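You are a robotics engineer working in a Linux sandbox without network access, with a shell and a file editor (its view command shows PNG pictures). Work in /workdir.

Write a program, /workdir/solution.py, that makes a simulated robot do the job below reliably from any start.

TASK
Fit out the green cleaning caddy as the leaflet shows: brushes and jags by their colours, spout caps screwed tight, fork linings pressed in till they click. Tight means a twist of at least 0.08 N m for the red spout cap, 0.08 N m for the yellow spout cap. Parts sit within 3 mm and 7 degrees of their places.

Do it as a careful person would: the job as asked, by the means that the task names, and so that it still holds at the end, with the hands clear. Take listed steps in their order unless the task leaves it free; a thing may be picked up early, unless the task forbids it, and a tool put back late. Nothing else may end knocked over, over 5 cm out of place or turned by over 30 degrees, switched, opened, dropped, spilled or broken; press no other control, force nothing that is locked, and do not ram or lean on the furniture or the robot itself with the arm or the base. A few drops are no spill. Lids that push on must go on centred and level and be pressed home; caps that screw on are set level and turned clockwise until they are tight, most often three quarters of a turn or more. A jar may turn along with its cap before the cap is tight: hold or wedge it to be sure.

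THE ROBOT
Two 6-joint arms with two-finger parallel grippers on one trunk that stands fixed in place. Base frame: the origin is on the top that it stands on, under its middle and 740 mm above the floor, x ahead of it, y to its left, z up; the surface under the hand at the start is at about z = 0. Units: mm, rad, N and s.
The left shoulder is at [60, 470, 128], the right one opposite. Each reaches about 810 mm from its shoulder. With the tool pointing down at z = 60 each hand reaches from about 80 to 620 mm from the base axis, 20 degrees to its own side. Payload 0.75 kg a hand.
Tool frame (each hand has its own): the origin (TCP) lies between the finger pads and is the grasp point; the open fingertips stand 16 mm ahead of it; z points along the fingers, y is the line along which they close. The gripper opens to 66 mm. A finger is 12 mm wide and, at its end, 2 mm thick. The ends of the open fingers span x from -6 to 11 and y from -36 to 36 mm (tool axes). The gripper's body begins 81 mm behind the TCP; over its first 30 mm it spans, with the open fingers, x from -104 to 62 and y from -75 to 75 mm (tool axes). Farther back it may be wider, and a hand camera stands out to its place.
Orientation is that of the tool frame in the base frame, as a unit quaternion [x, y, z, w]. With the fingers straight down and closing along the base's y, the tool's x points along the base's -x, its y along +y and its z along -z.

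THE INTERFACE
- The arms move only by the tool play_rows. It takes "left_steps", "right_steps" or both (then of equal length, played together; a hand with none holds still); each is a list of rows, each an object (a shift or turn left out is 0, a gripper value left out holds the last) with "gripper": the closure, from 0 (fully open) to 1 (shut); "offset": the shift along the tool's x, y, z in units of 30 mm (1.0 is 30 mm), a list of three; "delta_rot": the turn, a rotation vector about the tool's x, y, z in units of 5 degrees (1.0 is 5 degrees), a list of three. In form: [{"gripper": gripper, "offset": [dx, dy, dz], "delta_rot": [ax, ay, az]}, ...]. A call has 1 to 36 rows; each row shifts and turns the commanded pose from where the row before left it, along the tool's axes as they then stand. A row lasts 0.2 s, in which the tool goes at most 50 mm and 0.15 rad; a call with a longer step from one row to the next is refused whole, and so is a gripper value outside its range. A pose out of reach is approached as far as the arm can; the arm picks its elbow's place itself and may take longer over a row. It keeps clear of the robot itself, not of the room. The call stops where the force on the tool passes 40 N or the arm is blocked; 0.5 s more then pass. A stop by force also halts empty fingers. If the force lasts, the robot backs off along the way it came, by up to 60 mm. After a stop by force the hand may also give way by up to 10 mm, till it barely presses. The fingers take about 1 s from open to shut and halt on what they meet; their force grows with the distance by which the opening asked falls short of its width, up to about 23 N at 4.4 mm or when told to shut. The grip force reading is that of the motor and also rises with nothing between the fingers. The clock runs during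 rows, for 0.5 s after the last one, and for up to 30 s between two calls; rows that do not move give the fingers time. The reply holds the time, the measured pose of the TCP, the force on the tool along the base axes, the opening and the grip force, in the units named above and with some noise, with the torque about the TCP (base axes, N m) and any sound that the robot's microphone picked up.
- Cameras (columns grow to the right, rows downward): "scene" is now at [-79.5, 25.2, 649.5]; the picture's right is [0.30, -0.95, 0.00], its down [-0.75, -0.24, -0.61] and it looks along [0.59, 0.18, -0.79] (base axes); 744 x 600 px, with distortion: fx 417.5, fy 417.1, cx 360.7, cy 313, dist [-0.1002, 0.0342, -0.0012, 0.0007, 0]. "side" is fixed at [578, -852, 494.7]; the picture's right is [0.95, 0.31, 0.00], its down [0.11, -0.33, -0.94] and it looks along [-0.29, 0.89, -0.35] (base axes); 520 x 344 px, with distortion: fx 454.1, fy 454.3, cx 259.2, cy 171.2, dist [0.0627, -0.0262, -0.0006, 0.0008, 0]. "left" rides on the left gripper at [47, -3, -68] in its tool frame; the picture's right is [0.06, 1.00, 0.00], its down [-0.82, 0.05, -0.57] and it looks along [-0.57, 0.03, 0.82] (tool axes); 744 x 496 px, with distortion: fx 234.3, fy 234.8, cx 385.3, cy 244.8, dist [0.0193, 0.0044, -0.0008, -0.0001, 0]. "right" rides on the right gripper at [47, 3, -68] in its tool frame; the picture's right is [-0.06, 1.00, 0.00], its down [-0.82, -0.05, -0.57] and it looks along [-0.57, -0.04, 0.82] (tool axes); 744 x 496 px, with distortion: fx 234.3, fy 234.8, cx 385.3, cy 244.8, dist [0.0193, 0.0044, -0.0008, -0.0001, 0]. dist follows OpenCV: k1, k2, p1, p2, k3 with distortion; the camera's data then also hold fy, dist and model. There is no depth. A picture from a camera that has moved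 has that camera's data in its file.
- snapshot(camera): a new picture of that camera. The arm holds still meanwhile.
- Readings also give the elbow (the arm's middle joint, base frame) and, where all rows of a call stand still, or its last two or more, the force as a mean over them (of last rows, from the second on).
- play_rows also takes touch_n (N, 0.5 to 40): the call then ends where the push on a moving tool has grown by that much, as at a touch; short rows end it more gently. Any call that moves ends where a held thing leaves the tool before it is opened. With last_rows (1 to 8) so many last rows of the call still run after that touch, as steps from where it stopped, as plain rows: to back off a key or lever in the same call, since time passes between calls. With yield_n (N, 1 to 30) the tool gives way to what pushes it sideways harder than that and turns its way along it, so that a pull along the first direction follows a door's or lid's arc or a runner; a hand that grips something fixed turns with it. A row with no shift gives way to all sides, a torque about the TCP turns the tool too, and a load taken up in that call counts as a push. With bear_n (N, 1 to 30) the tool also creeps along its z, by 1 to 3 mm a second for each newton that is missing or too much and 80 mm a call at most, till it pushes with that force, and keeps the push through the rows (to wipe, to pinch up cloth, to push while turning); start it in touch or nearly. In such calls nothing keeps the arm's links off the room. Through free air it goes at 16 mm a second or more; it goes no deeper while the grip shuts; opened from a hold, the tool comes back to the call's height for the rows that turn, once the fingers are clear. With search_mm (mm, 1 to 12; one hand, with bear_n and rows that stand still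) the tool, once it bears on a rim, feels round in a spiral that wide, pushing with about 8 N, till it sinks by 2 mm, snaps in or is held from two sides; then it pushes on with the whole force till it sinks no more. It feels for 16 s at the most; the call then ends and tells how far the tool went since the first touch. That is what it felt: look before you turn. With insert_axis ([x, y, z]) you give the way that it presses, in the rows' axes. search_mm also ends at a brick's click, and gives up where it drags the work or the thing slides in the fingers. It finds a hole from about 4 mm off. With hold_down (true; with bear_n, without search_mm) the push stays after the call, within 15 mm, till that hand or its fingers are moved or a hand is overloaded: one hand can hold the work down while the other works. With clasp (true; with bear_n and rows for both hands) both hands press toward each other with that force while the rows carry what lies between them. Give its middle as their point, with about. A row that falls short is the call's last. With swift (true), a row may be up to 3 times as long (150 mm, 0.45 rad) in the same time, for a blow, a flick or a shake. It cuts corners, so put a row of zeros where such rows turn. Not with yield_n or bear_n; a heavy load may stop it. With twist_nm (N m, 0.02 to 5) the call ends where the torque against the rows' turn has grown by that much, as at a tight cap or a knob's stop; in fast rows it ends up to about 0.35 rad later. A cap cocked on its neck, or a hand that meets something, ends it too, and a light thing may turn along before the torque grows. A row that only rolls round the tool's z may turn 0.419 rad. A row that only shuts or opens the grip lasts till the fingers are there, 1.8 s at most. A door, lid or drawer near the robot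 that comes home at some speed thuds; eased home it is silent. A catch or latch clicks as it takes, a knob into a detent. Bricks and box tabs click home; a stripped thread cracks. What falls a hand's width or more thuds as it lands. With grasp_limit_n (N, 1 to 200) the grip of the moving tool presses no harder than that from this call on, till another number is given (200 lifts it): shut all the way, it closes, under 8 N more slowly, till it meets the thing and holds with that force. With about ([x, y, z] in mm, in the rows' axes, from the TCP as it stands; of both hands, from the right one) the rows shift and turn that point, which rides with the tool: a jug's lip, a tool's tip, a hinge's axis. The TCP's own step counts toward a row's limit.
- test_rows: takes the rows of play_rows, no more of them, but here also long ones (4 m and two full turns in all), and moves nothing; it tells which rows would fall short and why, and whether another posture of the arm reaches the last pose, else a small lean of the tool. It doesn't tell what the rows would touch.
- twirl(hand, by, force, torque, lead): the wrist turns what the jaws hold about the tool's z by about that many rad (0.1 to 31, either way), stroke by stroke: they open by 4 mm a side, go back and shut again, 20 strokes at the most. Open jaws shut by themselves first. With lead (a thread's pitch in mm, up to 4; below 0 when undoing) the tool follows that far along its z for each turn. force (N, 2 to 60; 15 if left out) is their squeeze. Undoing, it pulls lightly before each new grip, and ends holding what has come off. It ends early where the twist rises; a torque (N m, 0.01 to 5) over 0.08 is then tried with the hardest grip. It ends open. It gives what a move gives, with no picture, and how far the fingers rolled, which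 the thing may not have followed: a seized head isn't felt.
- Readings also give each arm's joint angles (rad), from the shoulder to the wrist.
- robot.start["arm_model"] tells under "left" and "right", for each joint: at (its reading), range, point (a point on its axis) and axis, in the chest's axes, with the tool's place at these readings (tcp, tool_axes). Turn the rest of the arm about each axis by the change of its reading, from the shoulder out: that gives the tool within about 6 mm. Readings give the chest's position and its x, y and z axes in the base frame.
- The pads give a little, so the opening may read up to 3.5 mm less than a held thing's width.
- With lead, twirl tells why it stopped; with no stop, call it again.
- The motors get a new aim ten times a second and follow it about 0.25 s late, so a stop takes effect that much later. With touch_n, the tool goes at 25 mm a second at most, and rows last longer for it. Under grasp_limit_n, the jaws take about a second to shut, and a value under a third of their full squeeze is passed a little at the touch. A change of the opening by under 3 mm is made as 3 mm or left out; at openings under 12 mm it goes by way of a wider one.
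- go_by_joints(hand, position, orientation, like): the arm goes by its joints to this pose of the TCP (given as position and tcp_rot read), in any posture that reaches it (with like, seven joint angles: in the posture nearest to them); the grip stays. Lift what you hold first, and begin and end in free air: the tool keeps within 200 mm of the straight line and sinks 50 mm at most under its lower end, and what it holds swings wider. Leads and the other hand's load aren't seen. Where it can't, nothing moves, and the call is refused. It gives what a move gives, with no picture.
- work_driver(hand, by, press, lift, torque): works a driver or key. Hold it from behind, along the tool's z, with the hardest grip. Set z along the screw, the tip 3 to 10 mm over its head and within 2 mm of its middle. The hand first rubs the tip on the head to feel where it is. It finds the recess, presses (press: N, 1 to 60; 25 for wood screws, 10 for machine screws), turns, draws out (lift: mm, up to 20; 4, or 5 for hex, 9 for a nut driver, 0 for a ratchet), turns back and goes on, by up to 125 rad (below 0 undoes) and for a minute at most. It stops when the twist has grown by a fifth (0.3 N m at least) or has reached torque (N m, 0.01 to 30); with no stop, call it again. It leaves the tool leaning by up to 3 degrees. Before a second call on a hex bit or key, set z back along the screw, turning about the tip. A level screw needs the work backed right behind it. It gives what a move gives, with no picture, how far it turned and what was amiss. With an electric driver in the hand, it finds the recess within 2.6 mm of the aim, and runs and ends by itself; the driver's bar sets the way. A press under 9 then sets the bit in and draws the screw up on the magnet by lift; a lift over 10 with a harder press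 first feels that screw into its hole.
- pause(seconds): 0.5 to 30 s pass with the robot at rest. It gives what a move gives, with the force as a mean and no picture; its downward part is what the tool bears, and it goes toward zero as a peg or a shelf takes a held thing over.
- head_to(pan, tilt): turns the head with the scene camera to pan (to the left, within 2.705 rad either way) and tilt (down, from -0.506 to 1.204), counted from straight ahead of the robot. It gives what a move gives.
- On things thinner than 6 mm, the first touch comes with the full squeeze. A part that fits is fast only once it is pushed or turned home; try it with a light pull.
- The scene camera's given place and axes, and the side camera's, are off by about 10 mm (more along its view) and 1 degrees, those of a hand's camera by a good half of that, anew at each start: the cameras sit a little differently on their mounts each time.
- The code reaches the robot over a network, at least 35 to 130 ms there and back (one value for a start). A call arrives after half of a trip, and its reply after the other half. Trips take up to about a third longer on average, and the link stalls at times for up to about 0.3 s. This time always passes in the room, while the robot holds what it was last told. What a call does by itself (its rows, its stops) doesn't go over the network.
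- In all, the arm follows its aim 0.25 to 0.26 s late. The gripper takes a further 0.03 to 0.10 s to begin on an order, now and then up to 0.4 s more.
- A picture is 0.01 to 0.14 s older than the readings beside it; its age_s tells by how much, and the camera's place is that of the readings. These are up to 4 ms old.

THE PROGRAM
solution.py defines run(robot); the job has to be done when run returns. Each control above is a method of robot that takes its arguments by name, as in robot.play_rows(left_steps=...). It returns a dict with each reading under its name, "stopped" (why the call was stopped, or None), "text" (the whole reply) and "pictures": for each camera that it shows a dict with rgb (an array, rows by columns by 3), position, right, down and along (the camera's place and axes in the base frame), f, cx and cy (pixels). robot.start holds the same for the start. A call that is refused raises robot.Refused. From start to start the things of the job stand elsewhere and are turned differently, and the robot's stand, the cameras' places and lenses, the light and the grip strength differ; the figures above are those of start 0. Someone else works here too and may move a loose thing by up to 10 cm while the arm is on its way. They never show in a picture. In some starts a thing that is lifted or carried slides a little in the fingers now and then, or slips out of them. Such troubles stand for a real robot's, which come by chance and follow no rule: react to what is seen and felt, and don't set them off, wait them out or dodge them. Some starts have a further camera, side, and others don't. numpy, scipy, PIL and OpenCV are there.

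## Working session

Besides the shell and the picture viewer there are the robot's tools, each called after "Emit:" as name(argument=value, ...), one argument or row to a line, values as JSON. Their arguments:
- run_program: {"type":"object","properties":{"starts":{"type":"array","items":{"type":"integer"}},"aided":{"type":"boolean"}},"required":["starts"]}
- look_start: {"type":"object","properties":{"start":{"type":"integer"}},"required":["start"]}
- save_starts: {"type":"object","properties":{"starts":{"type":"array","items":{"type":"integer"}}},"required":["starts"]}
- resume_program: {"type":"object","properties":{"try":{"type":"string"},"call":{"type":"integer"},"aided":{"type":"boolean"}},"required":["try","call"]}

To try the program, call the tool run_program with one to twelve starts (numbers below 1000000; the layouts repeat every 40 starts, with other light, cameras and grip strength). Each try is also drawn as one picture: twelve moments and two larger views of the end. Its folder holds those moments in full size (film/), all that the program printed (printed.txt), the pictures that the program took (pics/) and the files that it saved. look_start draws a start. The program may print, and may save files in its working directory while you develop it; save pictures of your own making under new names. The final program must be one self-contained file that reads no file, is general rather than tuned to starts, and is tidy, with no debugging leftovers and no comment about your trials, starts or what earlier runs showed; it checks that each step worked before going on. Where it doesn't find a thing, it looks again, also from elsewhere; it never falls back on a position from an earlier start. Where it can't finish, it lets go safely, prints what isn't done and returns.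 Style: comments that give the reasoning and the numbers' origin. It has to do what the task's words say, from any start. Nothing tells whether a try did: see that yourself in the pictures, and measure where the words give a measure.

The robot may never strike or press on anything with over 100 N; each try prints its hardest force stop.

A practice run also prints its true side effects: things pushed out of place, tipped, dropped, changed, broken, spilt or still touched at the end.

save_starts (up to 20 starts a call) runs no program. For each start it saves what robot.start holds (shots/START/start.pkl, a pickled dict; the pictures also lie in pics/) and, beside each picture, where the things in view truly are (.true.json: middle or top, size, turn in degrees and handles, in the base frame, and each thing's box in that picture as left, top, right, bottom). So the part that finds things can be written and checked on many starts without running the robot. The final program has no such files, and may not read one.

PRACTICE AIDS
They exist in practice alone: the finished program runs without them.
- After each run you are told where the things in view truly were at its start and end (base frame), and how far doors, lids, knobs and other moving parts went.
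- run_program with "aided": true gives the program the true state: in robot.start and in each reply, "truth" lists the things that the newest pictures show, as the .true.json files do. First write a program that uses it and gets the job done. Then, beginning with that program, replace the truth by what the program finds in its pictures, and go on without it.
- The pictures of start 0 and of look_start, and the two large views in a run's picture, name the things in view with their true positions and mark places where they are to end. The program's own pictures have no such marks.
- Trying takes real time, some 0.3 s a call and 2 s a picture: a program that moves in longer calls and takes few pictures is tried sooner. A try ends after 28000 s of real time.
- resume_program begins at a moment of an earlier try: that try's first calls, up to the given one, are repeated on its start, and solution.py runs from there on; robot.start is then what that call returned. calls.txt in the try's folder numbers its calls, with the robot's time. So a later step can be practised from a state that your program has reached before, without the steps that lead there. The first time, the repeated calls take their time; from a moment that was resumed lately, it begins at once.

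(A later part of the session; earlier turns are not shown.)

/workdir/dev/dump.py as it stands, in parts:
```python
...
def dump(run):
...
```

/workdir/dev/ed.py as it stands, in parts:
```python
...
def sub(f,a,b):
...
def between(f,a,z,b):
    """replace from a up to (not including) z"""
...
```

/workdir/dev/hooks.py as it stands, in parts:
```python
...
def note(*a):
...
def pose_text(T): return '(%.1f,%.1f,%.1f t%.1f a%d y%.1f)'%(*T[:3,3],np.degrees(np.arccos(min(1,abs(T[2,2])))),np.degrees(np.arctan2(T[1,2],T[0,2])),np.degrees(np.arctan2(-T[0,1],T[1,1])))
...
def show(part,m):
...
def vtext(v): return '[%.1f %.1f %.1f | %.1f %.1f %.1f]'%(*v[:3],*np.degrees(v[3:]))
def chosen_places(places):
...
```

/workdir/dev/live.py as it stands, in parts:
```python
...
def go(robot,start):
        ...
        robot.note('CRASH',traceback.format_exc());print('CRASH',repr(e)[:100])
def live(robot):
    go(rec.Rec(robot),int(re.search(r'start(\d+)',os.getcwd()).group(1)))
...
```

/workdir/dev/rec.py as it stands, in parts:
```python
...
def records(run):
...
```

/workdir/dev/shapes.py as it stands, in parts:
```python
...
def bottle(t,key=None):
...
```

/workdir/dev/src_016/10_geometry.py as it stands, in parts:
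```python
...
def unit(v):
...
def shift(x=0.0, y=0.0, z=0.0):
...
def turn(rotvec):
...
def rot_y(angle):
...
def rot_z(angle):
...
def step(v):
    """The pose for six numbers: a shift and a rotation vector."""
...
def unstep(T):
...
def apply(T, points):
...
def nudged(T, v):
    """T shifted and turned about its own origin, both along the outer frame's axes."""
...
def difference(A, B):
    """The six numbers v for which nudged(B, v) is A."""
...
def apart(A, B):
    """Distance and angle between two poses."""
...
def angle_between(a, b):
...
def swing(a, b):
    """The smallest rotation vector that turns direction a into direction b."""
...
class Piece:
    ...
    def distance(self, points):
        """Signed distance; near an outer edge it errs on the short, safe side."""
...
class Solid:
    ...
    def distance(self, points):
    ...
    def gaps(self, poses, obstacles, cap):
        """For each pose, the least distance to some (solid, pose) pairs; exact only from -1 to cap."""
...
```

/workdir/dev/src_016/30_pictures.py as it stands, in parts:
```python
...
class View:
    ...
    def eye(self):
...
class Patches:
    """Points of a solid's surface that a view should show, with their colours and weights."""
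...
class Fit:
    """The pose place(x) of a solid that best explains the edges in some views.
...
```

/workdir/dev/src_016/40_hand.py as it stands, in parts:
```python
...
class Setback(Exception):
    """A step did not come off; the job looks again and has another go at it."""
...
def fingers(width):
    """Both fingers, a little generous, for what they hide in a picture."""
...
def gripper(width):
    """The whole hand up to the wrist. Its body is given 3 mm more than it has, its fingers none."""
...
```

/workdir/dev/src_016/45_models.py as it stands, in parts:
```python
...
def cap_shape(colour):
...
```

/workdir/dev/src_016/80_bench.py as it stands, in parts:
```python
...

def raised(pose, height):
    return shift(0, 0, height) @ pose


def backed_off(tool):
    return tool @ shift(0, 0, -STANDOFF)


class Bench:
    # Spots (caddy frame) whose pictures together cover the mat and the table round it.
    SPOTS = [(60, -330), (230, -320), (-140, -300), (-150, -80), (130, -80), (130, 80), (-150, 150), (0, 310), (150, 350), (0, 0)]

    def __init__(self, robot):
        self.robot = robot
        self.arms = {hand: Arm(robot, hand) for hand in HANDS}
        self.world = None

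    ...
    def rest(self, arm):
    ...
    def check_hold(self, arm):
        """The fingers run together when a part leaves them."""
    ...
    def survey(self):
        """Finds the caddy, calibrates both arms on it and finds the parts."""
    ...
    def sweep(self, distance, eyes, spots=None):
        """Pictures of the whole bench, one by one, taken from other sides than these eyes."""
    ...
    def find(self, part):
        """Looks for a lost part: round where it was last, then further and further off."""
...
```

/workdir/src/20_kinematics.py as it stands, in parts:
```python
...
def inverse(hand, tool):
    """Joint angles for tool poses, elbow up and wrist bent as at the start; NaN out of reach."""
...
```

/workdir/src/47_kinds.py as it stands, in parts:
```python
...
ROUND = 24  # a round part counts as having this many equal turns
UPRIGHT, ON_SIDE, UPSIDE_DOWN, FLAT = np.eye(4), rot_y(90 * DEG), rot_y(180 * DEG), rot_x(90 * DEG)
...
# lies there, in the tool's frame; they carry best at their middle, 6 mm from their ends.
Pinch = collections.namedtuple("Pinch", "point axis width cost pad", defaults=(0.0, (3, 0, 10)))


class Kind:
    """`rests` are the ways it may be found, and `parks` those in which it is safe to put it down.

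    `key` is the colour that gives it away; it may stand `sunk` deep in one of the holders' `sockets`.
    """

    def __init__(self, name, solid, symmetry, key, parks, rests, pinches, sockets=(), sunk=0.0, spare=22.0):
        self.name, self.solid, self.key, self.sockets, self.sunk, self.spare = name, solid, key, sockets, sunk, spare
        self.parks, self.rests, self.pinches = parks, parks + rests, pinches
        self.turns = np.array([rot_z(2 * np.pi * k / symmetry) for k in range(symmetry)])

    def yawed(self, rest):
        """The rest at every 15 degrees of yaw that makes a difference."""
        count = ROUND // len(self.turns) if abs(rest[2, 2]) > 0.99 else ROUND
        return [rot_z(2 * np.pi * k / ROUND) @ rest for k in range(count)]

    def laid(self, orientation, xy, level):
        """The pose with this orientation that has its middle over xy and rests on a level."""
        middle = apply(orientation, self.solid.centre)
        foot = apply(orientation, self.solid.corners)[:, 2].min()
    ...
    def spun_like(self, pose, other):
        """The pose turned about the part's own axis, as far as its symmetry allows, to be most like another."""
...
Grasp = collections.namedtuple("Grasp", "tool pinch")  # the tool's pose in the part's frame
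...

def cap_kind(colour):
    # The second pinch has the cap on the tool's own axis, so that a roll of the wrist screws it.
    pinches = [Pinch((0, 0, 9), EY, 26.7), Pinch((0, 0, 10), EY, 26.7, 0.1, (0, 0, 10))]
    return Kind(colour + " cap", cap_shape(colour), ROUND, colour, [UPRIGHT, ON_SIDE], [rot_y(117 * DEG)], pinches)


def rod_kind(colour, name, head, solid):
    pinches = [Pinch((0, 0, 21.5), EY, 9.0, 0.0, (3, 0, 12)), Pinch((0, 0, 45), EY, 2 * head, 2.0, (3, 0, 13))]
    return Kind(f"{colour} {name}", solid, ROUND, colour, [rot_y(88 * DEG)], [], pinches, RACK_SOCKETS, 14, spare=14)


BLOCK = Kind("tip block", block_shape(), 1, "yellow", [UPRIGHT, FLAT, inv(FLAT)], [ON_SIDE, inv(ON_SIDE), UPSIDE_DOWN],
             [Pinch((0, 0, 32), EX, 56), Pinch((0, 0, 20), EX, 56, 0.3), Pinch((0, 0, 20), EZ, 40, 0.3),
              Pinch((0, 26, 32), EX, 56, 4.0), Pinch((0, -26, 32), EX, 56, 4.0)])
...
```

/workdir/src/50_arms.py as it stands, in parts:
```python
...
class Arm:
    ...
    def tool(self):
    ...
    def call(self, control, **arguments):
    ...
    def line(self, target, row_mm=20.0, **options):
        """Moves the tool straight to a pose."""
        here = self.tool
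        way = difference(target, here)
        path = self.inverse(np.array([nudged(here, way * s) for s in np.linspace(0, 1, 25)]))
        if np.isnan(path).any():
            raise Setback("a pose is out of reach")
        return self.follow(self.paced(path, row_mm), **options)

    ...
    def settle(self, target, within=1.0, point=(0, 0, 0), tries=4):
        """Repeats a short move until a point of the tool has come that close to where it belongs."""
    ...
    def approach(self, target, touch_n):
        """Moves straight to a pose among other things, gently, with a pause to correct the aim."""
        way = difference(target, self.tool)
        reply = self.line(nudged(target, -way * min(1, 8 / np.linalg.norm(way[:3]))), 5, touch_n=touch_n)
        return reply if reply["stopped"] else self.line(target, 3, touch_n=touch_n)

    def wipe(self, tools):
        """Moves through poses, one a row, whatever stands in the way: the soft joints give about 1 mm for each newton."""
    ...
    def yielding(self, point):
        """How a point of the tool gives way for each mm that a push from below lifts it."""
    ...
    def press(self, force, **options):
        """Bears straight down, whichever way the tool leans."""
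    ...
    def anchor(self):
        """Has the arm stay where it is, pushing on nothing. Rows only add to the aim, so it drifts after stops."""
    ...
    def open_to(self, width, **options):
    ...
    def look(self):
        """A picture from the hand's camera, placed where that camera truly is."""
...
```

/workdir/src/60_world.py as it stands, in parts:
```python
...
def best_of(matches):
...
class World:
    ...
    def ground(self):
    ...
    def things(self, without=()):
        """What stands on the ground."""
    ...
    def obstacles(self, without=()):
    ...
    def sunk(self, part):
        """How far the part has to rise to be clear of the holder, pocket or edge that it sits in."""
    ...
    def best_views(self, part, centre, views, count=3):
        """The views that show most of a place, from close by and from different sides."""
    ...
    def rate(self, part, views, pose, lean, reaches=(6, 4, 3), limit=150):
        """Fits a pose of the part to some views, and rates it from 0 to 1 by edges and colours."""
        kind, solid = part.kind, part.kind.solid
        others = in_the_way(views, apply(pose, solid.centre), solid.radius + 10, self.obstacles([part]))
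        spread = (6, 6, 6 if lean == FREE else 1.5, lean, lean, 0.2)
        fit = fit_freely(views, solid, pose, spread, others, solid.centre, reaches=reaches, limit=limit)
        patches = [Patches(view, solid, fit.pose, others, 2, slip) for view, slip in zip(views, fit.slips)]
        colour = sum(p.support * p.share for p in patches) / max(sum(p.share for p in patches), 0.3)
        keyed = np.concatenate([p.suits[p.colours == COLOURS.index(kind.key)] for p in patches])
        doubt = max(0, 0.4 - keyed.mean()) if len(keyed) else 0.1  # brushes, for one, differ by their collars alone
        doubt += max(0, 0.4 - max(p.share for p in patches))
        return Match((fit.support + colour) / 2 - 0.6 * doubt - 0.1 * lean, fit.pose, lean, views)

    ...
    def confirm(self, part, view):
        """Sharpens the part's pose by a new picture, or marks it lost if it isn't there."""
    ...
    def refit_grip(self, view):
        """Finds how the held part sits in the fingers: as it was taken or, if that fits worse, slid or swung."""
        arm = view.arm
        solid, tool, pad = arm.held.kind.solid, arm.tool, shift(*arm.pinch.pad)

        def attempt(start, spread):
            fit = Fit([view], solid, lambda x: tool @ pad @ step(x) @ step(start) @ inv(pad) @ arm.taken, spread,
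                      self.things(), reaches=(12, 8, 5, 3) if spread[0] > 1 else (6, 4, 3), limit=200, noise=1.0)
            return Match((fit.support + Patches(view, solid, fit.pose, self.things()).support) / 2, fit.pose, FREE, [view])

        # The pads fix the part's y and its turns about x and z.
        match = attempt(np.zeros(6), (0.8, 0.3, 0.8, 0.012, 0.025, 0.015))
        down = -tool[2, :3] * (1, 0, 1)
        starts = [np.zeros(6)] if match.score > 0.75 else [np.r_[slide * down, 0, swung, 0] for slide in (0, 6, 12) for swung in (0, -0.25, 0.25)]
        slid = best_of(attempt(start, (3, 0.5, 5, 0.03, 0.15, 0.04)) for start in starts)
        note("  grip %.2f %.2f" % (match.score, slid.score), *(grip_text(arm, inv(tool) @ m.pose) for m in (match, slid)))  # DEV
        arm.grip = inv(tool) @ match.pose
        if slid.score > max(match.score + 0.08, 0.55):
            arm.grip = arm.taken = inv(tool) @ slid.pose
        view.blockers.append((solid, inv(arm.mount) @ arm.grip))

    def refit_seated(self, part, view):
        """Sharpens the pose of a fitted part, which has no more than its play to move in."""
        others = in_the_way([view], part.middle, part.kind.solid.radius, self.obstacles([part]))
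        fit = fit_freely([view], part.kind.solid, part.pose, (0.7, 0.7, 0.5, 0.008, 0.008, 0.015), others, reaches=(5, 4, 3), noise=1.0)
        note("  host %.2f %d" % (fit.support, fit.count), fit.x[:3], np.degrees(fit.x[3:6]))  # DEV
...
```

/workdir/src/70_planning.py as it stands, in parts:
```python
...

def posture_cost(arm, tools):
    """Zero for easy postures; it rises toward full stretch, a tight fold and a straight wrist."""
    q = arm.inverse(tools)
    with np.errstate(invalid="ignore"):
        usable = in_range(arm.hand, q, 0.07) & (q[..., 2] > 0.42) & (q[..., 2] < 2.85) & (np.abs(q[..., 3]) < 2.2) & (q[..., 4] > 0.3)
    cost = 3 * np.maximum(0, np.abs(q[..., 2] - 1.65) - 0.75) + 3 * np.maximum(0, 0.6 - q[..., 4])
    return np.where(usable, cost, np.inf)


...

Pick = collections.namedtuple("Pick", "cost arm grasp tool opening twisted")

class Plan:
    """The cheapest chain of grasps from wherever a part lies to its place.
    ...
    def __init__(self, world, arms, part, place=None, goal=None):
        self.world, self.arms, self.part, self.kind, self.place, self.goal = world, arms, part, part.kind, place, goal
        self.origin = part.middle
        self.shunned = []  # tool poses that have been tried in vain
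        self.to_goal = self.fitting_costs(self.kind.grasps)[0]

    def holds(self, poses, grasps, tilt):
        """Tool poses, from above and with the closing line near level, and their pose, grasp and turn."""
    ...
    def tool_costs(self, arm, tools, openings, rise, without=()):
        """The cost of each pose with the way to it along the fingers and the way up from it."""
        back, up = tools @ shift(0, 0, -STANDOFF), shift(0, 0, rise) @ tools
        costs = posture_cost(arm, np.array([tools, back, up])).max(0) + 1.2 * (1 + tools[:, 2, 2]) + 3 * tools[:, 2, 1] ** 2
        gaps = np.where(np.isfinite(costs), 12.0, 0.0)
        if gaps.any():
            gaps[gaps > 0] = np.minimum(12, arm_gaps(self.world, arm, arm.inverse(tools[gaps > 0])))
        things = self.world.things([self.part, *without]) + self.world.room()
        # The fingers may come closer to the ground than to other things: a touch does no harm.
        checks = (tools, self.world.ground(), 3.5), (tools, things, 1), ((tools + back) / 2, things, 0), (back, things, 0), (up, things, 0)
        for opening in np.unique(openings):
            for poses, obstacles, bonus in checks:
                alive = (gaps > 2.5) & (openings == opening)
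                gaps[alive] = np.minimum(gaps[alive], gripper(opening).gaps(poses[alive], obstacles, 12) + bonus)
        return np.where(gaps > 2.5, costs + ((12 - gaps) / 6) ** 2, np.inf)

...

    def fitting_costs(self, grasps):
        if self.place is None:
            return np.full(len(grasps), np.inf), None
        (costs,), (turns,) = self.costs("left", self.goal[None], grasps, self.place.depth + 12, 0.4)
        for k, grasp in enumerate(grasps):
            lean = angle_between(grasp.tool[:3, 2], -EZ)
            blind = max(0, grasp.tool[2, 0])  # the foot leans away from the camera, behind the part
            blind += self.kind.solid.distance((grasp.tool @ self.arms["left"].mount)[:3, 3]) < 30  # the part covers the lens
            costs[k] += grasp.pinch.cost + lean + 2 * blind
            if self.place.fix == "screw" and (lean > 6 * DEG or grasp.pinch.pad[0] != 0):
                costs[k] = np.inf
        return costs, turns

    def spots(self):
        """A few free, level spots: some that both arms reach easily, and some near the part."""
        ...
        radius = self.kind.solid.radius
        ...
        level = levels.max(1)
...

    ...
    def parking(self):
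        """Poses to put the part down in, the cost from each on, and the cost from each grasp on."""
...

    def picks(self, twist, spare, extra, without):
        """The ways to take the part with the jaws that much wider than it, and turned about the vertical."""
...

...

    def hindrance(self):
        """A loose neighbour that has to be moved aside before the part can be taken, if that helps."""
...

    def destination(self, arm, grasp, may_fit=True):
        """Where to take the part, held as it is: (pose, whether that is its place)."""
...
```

```bash
cd /workdir/dev; cat > e1.py <<'E'
from ed import *
# ---- kinds
sub('47','''    `key` is the colour that gives it away; it may stand `sunk` deep in one of the holders' `sockets`.
    """

    def __init__(self, name, solid, symmetry, key, parks, rests, pinches, sockets=(), sunk=0.0, spare=22.0):
        self.name, self.solid, self.key, self.sockets, self.sunk, self.spare = name, solid, key, sockets, sunk, spare
''','''    `key` is the colour that gives it away; it may stand `sunk` deep in one of the holders' `sockets`.
    The jaws come at it `spare` mm wider than it is. A `slender` part swings easily in the fingers.
    """

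    def __init__(self, name, solid, symmetry, key, parks, rests, pinches, sockets=(), sunk=0.0, slender=False):
        self.name, self.solid, self.key, self.sockets, self.sunk, self.slender = name, solid, key, sockets, sunk, slender
        self.spare = 14.0 if slender else 22.0
        self.drop = 4.0 if slender else 0.0  # how far it may slide down its hole by itself
''')
between('47','def cap_kind','BLOCK = Kind','''def cap_kind(colour):
    pinches = [Pinch((0, 0, 10), EY, 26.7), Pinch((0, 0, 25), EY, 7.4, NOT_TO_FIT, (3, 0, 13))]
    return Kind(colour + " cap", cap_shape(colour), ROUND, colour, [UPRIGHT, ON_SIDE], [rot_y(117 * DEG)], pinches)


def rod_kind(colour, name, head, solid):
    # Only pads that cover most of the collar keep a rod from swinging when its foot is pushed.
    pinches = [Pinch((0, 0, 20), EY, 9.0, 0.0, (3, 0, 12)), Pinch((0, 0, 20), EY, 9.0, 1.5, (3, 0, 14)),
               Pinch((0, 0, 45), EY, 2 * head, NOT_TO_FIT, (3, 0, 13))]
    return Kind(f"{colour} {name}", solid, ROUND, colour, [rot_y(88 * DEG)], [], pinches, RACK_SOCKETS, 14, slender=True)


''')
sub('47','''defaults=(0.0, (3, 0, 10)))
''','''defaults=(0.0, (3, 0, 10)))
NOT_TO_FIT = 6.0  # the cost of a pinch that will only do to get a part out of a corner
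''')
# ---- planning
sub('70','"cost arm grasp tool opening twisted"','"cost arm grasp tool opening"')
sub('70','''        self.origin = part.middle
''','''        self.origin = part.last_seen if part.pose is None else part.middle
''')
sub('70','''        self.shunned = []  # tool poses that have been tried in vain
''','')
between('70','    def fitting_costs','    def spots','''    def fitting_costs(self, grasps, slack=0.0):
        if self.place is None:
            return np.full(len(grasps), np.inf), None
        goal = raised(self.goal, self.kind.drop + slack)
        (costs,), (turns,) = self.costs("left", goal[None], grasps, self.place.depth + 12, 0.4)
        for k, grasp in enumerate(grasps):
            blind = max(0, grasp.tool[2, 0])  # the foot leans away from the camera, behind the part
            blind += self.kind.solid.distance((grasp.tool @ self.arms["left"].mount)[:3, 3]) < 30  # the part covers the lens
            costs[k] += grasp.pinch.cost + angle_between(grasp.tool[:3, 2], -EZ) + 2 * blind
            if grasp.pinch.cost == NOT_TO_FIT:
                costs[k] = np.inf
        return costs, turns

''')
between('70','    def picks(','    def hindrance','''    def picks(self, spare, without):
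        """The ways to take the part with the jaws that much wider than it, each with its grasp's number."""
        grasps = self.kind.grasps
        tools, _, g, _ = self.holds(self.part.pose[None], grasps, 0.75)
        openings = np.array([min(FULL_OPENING, grasp.pinch.width + spare) for grasp in grasps])[g]
        for arm in self.arms.values():
            costs = self.tool_costs(arm, tools, openings, self.world.sunk(self.part) + 18, without)
            for k in np.flatnonzero(np.isfinite(costs)):
                cost = costs[k] + grasps[g[k]].pinch.cost / 2 + 0.08 * abs(arm.inverse(tools[k])[5])
                cost += 2.0 * sum(tools[k, :3, :3].ravel() @ tried[:3, :3].ravel() > 2.8 for tried in self.part.shunned)
                yield g[k], Pick(cost, arm, grasps[g[k]], tools[k], openings[k])

    def pick(self, keep=None, without=()):
        """The best way to take the part from where it is now, or None; `keep` is the way under way."""
        best, best_cost = None, np.inf
        for spare, extra in ((self.kind.spare, 0), (9, 0.8)):  # where it is tight the jaws open less
            if best_cost < extra + self.to_goal.min():
                break
            for k, pick in sorted(self.picks(spare, without), key=lambda pair: pair[1].cost + self.to_goal[pair[0]]):
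                cost = pick.cost + extra - 1.0 * (keep is not None and pick.tool[:3, :3].ravel() @ keep.tool[:3, :3].ravel() > 2.95)
                onward = self.to_goal[k] if pick.arm.hand == "left" else np.inf
                if self.place is None or min(cost + onward, best_cost) > cost + self.EXTRA_MOVE + self.to_goal.min():
                    onward = self.parking[2][pick.arm.hand][k]
                if cost + onward < best_cost:
                    best, best_cost = pick, cost + onward
        return best and best._replace(cost=best_cost)

''')
between('70','    def destination',None,'''    def destination(self, arm, may_fit=True):
        """Where to take the part, held as it is: (pose, whether that is its place).

        Where it sits deeper in the fingers than planned, it is let go a little short of the ground.
        """
        grasp = Grasp(inv(arm.grip), arm.pinch)
        fitting, turns = np.inf, None
        for slack in (0, 3) if arm.hand == "left" and may_fit else ():
            if not np.isfinite(fitting):
                (fitting,), turns = self.fitting_costs([grasp], slack)
        for slack in () if fitting <= self.EXTRA_MOVE + self.to_goal.min() < np.inf else (0, 3, 10):
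            poses, values, _ = self.parking
            costs, parked_turns = self.costs(arm.hand, raised(poses, slack), [grasp], 20, 0.35 + 0.04 * slack)
            totals = costs[:, 0] + np.minimum(values, 100)
            if totals.min(initial=np.inf) < fitting:
                k = totals.argmin()
                return poses[k] @ self.kind.turns[parked_turns[k, 0]], False
        if not np.isfinite(fitting):
            raise Setback(f"there is nowhere to put the {self.kind.name}")
        return self.goal @ self.kind.turns[turns[0]], True
''')
between('80','def raised','def backed_off','')
sub('70','''def posture_cost(''','''def raised(pose, height):
    return shift(0, 0, height) @ pose


def backed_off(tool):
    return tool @ shift(0, 0, -STANDOFF)


def posture_cost(''')
between('80','def backed_off','class Bench','')
sub('70','back, up = tools @ shift(0, 0, -STANDOFF), shift(0, 0, rise) @ tools','back, up = backed_off(tools), raised(tools, rise)')
# ---- world
sub('60','''        spread = (6, 6, 6 if lean == FREE else 1.5, lean, lean, 0.2)
''','''        spread = [6, 6, 6 if lean == FREE else 1.5, lean, lean, 0.2]
        for foot in apply(self.caddy, np.reshape(kind.sockets, (-1, 3))) if pose[2, 2] > 0.98 else ():
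            if np.linalg.norm(foot - pose[:3, 3]) < 8:  # a holder tells the height better than a picture does
                pose, spread[2] = shift(0, 0, foot[2] - pose[2, 3]) @ pose, 0.1
''')
between('60','        def attempt(start, spread):','        note("  grip','''        down = -tool[2, :3] * (1, 0, 1)
        pad = pad @ turn(swing(EZ, unit(down)))  # with z along the way that the part would slide

        def attempt(start, spread):
            fit = Fit([view], solid, lambda x: tool @ pad @ step(x) @ start @ inv(pad) @ arm.taken, spread,
                      self.things(), reaches=(12, 8, 5, 3) if spread[0] > 0.9 else (6, 4, 3), limit=200, noise=1.0)
            return Match((fit.support + Patches(view, solid, fit.pose, self.things()).support) / 2, fit.pose, FREE, [view])

        # The pads fix the part's y and its turns about x and z.
        match = attempt(np.eye(4), (0.8, 0.3, 0.8, 0.012, 0.025, 0.015))
        starts = [(0, 0)] if match.score > 0.78 else itertools.product((0, 5, 11), (0, -0.25, 0.25))
        slid = best_of(attempt(shift(0, 0, slide) @ rot_y(swung), (1, 0.5, 4, 0.03, 0.15, 0.04)) for slide, swung in starts)
''')
sub('50','''        reply = self.line(nudged(target, -way * min(1, 8 / np.linalg.norm(way[:3]))), 5, touch_n=touch_n)
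''','''        reply = self.line(nudged(target, -way * 8 / max(8, np.linalg.norm(way[:3]))), 5, touch_n=touch_n)
''')
sub('50','''        """Moves the tool straight to a pose."""
''','''        """Moves the tool straight to a pose."""
        if self.adrift:
            self.anchor()
''')
E
python3 e1.py
cat > ../src/90_job.py <<'E'
# ======================================================================================
# The job
# ======================================================================================

class Job(Bench):
    HOVER = 9.0  # how far over its place's rim a part waits while the camera checks it
    PUSH = 4.0  # N; the force reading is good to about 1.5 N
    TOUCH = 12.0  # N; the joints' friction alone would set off a lighter stop

    def __init__(self, robot):
        super().__init__(robot)
        self.fitted = {}  # the part in each finished place, by the place's name

    def goal(self, place):
        return (self.fitted[place.host].pose if place.host else self.world.caddy) @ place.pose

    def reach(self, arm, target):
        """Moves in gently, and once more after a stop; tells if the tool has got there."""
        for _ in range(2):
            if not arm.approach(target, self.TOUCH)["stopped"]:
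                break
        return apart(arm.tool, target)[0] < 4

    # ---- taking a part and putting it down

    def take(self, plan):
        """Stands off the part until a picture from there leaves the plan as it is, then grips and lifts it."""
        part, pick, seen = plan.part, None, False
        for _ in range(6):
            pick = plan.pick(pick)
            if pick is None:
                return None
            arm = pick.arm
            note("pick", part.kind.name, arm.hand, "%.1f" % pick.cost, pose_text(pick.tool), pick.grasp.pinch.point, pick.opening)  # DEV
            off, turned = apart(arm.tool, backed_off(pick.tool))
            if seen and off < 10 and turned < 12 * DEG and abs(arm.width - pick.opening) < 4:
                break
            if arm.width > pick.opening + 2:
                arm.open_to(pick.opening)
            self.go(arm, backed_off(pick.tool))
            if arm.width < pick.opening - 2:
                arm.open_to(pick.opening)
            seen = self.world.confirm(part, self.look(arm, [part]))
            if not seen:
                raise Setback(f"the {part.kind.name} is no longer where it was")
        part.shunned.append(pick.tool)
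        on_part, expected = inv(part.pose) @ pick.tool, part.pose
        arm.line(backed_off(pick.tool))
        arrived = self.reach(arm, pick.tool)
        note("  at part", vtext(unstep(inv(pick.tool) @ arm.tool)))  # DEV
        if not arrived or not self.world.confirm(part, self.look(arm, [part])):
            raise Setback(f"the fingers did not get round the {part.kind.name}")
        target = part.kind.spun_like(part.pose, expected) @ on_part
        note("  shifted", vtext(unstep(inv(pick.tool) @ target)))  # DEV
        if apart(target, pick.tool)[0] > 6:
            raise Setback(f"the {part.kind.name} has moved")
        arm.settle(nudged(pick.tool, np.r_[target[:3, 3] - pick.tool[:3, 3], 0, 0, 0]), 0.9, tries=2)
        self.grip(arm, part, pick)
        return arm

    def grip(self, arm, part, pick):
        pinch, pose = pick.grasp.pinch, part.kind.spun_like(part.pose, pick.tool @ inv(pick.grasp.tool))
        lift = self.world.sunk(part) + 18
        arm.open_to(0)
        part.views, part.last_seen = [], part.middle
        note("  shut %.1f of %.1f" % (arm.width, pinch.width), vtext(unstep(inv(pose) @ arm.tool @ inv(pick.grasp.tool))))  # DEV
        if not -3.5 < arm.width - pinch.width < 2.5:
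            arm.open_to(pick.opening)
            raise Setback(f"the fingers did not close on the {part.kind.name} as they should")
        # The pads draw the part to the middle between them and square it with their faces.
        grip = inv(arm.tool) @ pose
        point, line = apply(grip, pinch.point), grip[:3, :3] @ pinch.axis
        square = swing(line, EY * np.sign(line[1]))
        arm.held, arm.pinch, part.pose = part, pinch, None
        arm.grip = arm.taken = shift(*point * (1, 0, 1)) @ turn(square) @ shift(*-point) @ grip
        arm.line(raised(arm.tool, lift), 8, learn=0)
        self.check_hold(arm)
        part.shunned = []

    def let_go(self, arm):
        """Opens the fingers with the arm relaxed, so that it doesn't spring, and backs off."""
        part, here = arm.held, arm.tool
        arm.anchor()
        arm.open_to(arm.pinch.width + Plan.RELEASE)
        part.pose, part.lean, part.views, arm.held = here @ arm.grip, LOOSE, [], None
        note("  released", vtext(unstep(inv(here) @ arm.tool)))  # DEV
        arm.line(backed_off(here), 10)

    def put_down(self, arm, pose):
        part = arm.held
        self.go(arm, raised(pose, 20) @ inv(arm.grip))
        self.look(arm)
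        self.reach(arm, raised(part.kind.spun_like(pose, arm.tool @ arm.grip), -1) @ inv(arm.grip))
        self.check_hold(arm)
        self.let_go(arm)
        self.world.confirm(part, self.look(arm, [part]))

    def make_room(self, plan):
        """Moves aside a neighbour that keeps the fingers from the part."""
        neighbour = plan.hindrance()
        if neighbour is None:
            raise Setback(f"the {plan.kind.name} can't be gripped where it lies")
        note("hindrance", neighbour.kind.name)  # DEV
        aside = Plan(self.world, self.arms, neighbour)
        arm = self.take(aside)
        if arm is None:
            raise Setback(f"the {neighbour.kind.name} can't be moved off the {plan.kind.name}")
        self.put_down(arm, aside.destination(arm)[0])

    # ---- fitting a part

    def shortfall(self, arm, place):
        """The held part's shift and turn away from its place."""
        held = arm.tool @ arm.grip
        return difference(held, place.kind.spun_like(self.goal(place), held))

    def sight_place(self, arm, place):
        """The tool's pose with the held part in its place, from a fresh picture of both."""
        view = self.look(arm)
        if place.host:
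            self.world.refit_seated(self.fitted[place.host], view)
        return place.kind.spun_like(self.goal(place), arm.tool @ arm.grip) @ inv(arm.grip)

    def feel_in(self, arm, place, target):
        """Lowers the held part with a light push. Wherever it is held up, it wipes round in a growing spiral.

        The holes have no chamfer and 0.4 to 0.6 mm of play, while pictures and joints err by a
        millimetre or two. A harder push would swing the part in the fingers. Tells if it got down.
        """
        foot, widest = arm.grip[:3, 3], 3.1 if place.kind.slender else 5.1

        def offset():
            return apply(arm.tool, foot) - apply(target, foot)

        centre, level, radius, angle, rim = np.zeros(3), offset()[2], 0.0, 0.0, None
        while radius < (1.1 if offset()[2] < min(4, place.depth - 9) else widest):
            before, bearing = offset()[2], arm.force[2] > self.PUSH / 2
            if before < (place.kind.drop or -5):
                return True
            level = max(level - np.clip((0.45 if radius else 0.9) * (self.PUSH - arm.force[2]), -2, 3.5), before - 8)
            middle = centre + level * EZ + bearing * (level - before) * (arm.yielding(foot) - EZ)
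            turns = angle + np.arange(1, 5) * np.pi / 4 if radius else [angle] * 2
            arm.wipe([shift(*middle + radius * rot_z(each)[:3, 0]) @ target for each in turns])
            self.check_hold(arm)
            note("    feel r%.1f level %.1f" % (radius, level), offset(), arm.force)  # DEV
            angle = turns[-1]
            if before - offset()[2] > 1.3 and arm.force[2] < self.PUSH:
                # Sunk after a wipe, the hand is where the hole holds it, unless the part swings.
                found = centre + (0.5 if place.kind.slender else 1) * (offset() * (1, 1, 0) - centre) * (radius > 0)
                centre, radius = found * min(1, 0.8 * widest / max(np.linalg.norm(found), 0.1)), 0.0
            else:
                rim, radius = offset()[2] if rim is None else rim, max(radius + 0.4, 1.0)
        return offset()[2] < min(4 + place.kind.drop, place.depth - 3.5) or rim - offset()[2] > place.depth - 3

    def insert(self, arm, place, pose):
        self.go(arm, raised(pose, place.depth + self.HOVER) @ inv(arm.grip))
        arm.sounds = ""
        for _ in range(4):
            target = self.sight_place(arm, place)
            arm.line(raised(target, place.depth + 4), 4)
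            arm.settle(raised(target, place.depth + 4), 0.8, arm.grip[:3, 3], 2)
            down = self.feel_in(arm, place, target)
            note("  down", down, vtext(self.shortfall(arm, place)), arm.force)  # DEV
            if down:
                return
            arm.line(raised(target, place.depth + self.HOVER), 5, learn=0)
            self.check_hold(arm)
        raise Setback(f"the {place.name} does not go in")

    def click_home(self, arm):
        """Presses ever harder, up to what a push fit may take, until the click is heard."""
        for force in (18, 25, 30):
            if "snap" not in arm.sounds:
                arm.press(force)
                note("  click", force, arm.force, arm.sounds)  # DEV
        return "snap" in arm.sounds

    def screw_tight(self, arm, place):
        """Turns a cap that sits on its neck, from straight above; the square pocket holds the bottle.

        The hand drifts as it twirls, so it is centred again between short goes. The cap counts as
        tight when a second go, freshly gripped, meets the full twist at once as well.
        """
        def over_cap(sunk):
            foot = self.goal(place)[:3, 3]
            tools = np.array([shift(*foot + (20 - sunk) * EZ) @ rot_z(k * np.pi / 12) @ DOWN for k in range(24)])
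            return tools[np.abs(arm.inverse(tools)[:, 5]).argmin()]

        arm.open_to(26.7 + place.kind.spare)
        self.go(arm, backed_off(over_cap(0)))
        self.world.refit_seated(self.fitted[place.host], self.look(arm, [self.fitted.get(place.name)]))
        stops, rolled = 0, 0.0
        for _ in range(8):
            target = over_cap(min(2, rolled / 5))
            arm.line(target, 8)
            arm.settle(target, 0.8)
            reply = arm.call("twirl", hand=arm.hand, by=5.0, force=15, torque=CAP_TWIST, lead=CAP_PITCH)
            arm.adrift = True
            roll = float(reply["fingers rolled"])
            rolled, stops = rolled + roll, stops + 1 if "twist" in (reply["stopped"] or "") and (roll < 1.2 or not stops) else 0
            note("  twirl %.2f" % roll, reply["strokes"], vtext(difference(arm.tool, target)), reply["left_ft_torque"], arm.width, arm.sounds)  # DEV
            if stops == 2 or "nothing" in (reply["stopped"] or ""):
                break
        arm.line(backed_off(arm.tool), 10)
        return stops == 2 and rolled > np.pi

    def inspect(self, part, place, view):
        """Whether the picture has the part in its place."""
        goal = place.kind.spun_like(self.goal(place), part.pose)
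        match = self.world.rate(part, [view], goal, LOOSE, (8, 6, 4, 3), 250)
        off = difference(match.pose, goal)
        note("  inspect %.2f" % match.score, vtext(off), show(part, match))  # DEV
        slack = 7 if place.fix or place.kind.slender else 4  # a rod's height shows badly, and clicks and twists tell for themselves
        if match.score > FOUND - 0.08 and np.linalg.norm(off[:3]) < slack and np.linalg.norm(off[3:5]) < 5 * DEG:
            part.pose = goal if place.kind.slender else match.pose
            return True
        self.world.confirm(part, view)
        return False

    def advance(self, part, place):
        """Moves the part one step on: to a free spot or into its place. Tells if it is there now."""
        if part.pose is None:
            self.find(part)
        plan = Plan(self.world, self.arms, part, place, self.goal(place))
        arm = self.take(plan)
        if arm is None:
            self.make_room(plan)
            return False
        pose, there = plan.destination(arm)
        note("carry", there, pose_text(pose), pose_text(pose @ inv(arm.grip)))  # DEV
        if not there:
            self.put_down(arm, pose)
            return False
        self.insert(arm, place, pose)
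        clicked = place.fix != "click" or self.click_home(arm)
        self.let_go(arm)
        if not self.inspect(part, place, self.look(arm, [part])) or not clicked:
            raise Setback(f"the {place.name} does not sit in its place")
        if place.fix == "screw" and not self.screw_tight(arm, place):
            raise Setback(f"the {place.name} does not get tight")
        return True

    def recover(self, place=None):
        """After a setback: the hands put down what they hold and back off."""
        for arm in self.arms.values():
            if arm.held:
                onward = (place, self.goal(place)) if place and arm.held.kind is place.kind else ()
                self.put_down(arm, Plan(self.world, self.arms, arm.held, *onward).destination(arm, False)[0])
            elif gripper(round(arm.width)).gaps(arm.tool[None], self.world.obstacles(), 15)[0] < 12:
                arm.line(backed_off(arm.tool), 10)

    def fill(self, place):
        spare = [part for part in self.world.parts if part.kind is place.kind and not part.place]
        part = min(spare, key=lambda part: np.inf if part.pose is None else np.linalg.norm(part.middle - self.goal(place)[:3, 3]))
        setbacks = 0
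        for _ in range(14):
            try:
                self.recover(place)
                if setbacks == 5:
                    return
                if self.advance(part, place):
                    part.place, self.fitted[place.name] = place, part
                    return
            except (Setback, self.robot.Refused) as setback:
                note("SETBACK", setback)  # DEV
                setbacks = min(5, setbacks + 1)

    def review_caddy(self):
        """Looks over the finished places from two sides, and strikes off any whose part is gone."""
        views = list(self.sweep(190, [], [(0, 90), (0, -90)]))
        for name, part in list(self.fitted.items()):
            chosen = self.world.best_views(part, part.middle + 0.5 * part.kind.solid.radius * EZ, views)
            match = self.world.rate(part, chosen, part.pose, LOOSE) if chosen else NO_MATCH
            note("  final", name, len(chosen), "%.2f" % match.score, vtext(difference(match.pose, part.pose)) if chosen else "")  # DEV

    def run(self):
        self.survey()
        for _ in range(2):
            for place in chosen_places(self.world.places):
                if place.name not in self.fitted and (place.host is None or place.host in self.fitted):
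                    note("=====", place.name)  # DEV
                    self.fill(place)
        self.review_caddy()
        for arm in self.arms.values():
            self.rest(arm)
        print("Not done:", [place.name for place in chosen_places(self.world.places) if place.name not in self.fitted])


def run(robot):
    Job(robot).run()
E
cat >> ../src/47_kinds.py <<'E'


CAP_PITCH = 3.0  # mm a turn
CAP_TWIST = 0.18  # N m: the 0.08 asked for, and as much again for the wrist's friction
E
cat >> hooks.py <<'E'
import pickle as _pickle
_look=Bench.look
LIVE=[False]
def _state(job):
    w=job.world
    return dict(k=job.robot.n,parts=[(p.kind.name,p.pose,p.place and p.place.name) for p in w.parts],caddy=w.caddy,truth=job.robot.truth,x=w.survey.x,first=w.survey.first_guess,
      arms={h:dict(q=a.q,mount=a.mount,width=a.width,held=a.held and w.parts.index(a.held),grip=a.grip,taken=a.taken,pinch=a.pinch and tuple(a.pinch),trim=a.trim) for h,a in job.arms.items()})
def _spylook(self,arm,about=()):
    v=_look(self,arm,about)
    if LIVE[0] and self.world.surveyed:
        d=_state(self);d.update(hand=arm.hand,f=v.f,centre=v.centre,camera=v.camera,q=v.q,tool=arm.tool,width=arm.width,mount=arm.mount,trim=arm.trim,held=arm.held and arm.held.kind.name,grip=arm.grip,about=[p.kind.name for p in about if p])
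        _pickle.dump(d,open('views.pkl','ab'))
    return v
Bench.look=_spylook
E
sed -i 's/^def live(robot):/def live(robot):\n    core.LIVE[0]=True/' live.py
python3 - <<'E'
import rec
for n,a,r in rec.records('016_start60'):
    if n=='twirl': print({k:v for k,v in r.items() if not k.startswith(('left','right','text','chest','truth'))});break
E
sed -n '/^class View/,/def sample/p' ../src/30_pictures.py
```

```text
{'stopped': None, 't': 592.6, 'head pan, tilt': [0.48, 0.97], 'fingers rolled': 12.008, 'strokes': 5, 'pictures': {}}
class View:
    """An undistorted picture with its camera's pose (x right, y down, z along the view)."""

    def __init__(self, picture):
        rgb = np.asarray(picture["rgb"])[..., :3]
        self.f, self.centre = float(picture["f"]), np.array([picture["cx"], picture["cy"]], float)
        self.size = rgb.shape[1::-1]
        xs, ys, self.valid = undistortion(self.size, self.f, picture.get("fy", self.f), *self.centre, *picture.get("dist", np.zeros(5)))
        self.rgb = cv2.remap(rgb, xs, ys, cv2.INTER_CUBIC, borderMode=cv2.BORDER_REPLICATE)
        axes = np.array([picture["right"], picture["down"], picture["along"]], float).T
        self.camera = shift(*picture["position"])
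        self.camera[:3, :3] = Rotation.from_matrix(axes).as_matrix()
        self.blockers = []  # (solid, pose in the camera's frame) of what rides with the camera

    @property
    def eye(self):
        return self.camera[:3, 3]

    def pixels(self, local):
        """Pixels of points given in the camera's frame."""
        return self.centre + self.f * local[..., :2] / np.maximum(local[..., 2:], 1.0)

    def project(self, points):
        return self.pixels(apply(inv(self.camera), points))

    def rays(self, uv):
        uv = np.asarray(uv, float)
        local = np.concatenate([(uv - self.centre) / self.f, np.ones(uv.shape[:-1] + (1,))], -1)
        return unit(local @ self.camera[:3, :3].T)

    def on_level(self, uv, z):
        """Where the rays through these pixels meet the level z."""
        rays = self.rays(uv)
        return self.eye + rays * (z - self.camera[2, 3]) / np.minimum(rays[..., 2:], -1e-3)

    def shows(self, points, others=(), margin=1.0):
        """Which points lie in the picture with nothing known in front of them."""
        local = apply(inv(self.camera), points)
        u, v = self.indices(self.pixels(local))
        shown = (local[:, 2] > 15) & self.valid[v, u]
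        blockers = [(solid, self.camera @ pose) for solid, pose in self.blockers] + list(others)
        shown[shown] = in_sight(self.eye, points[shown], blockers, margin)
        return shown

    def sample(self, uv, image=None):
```

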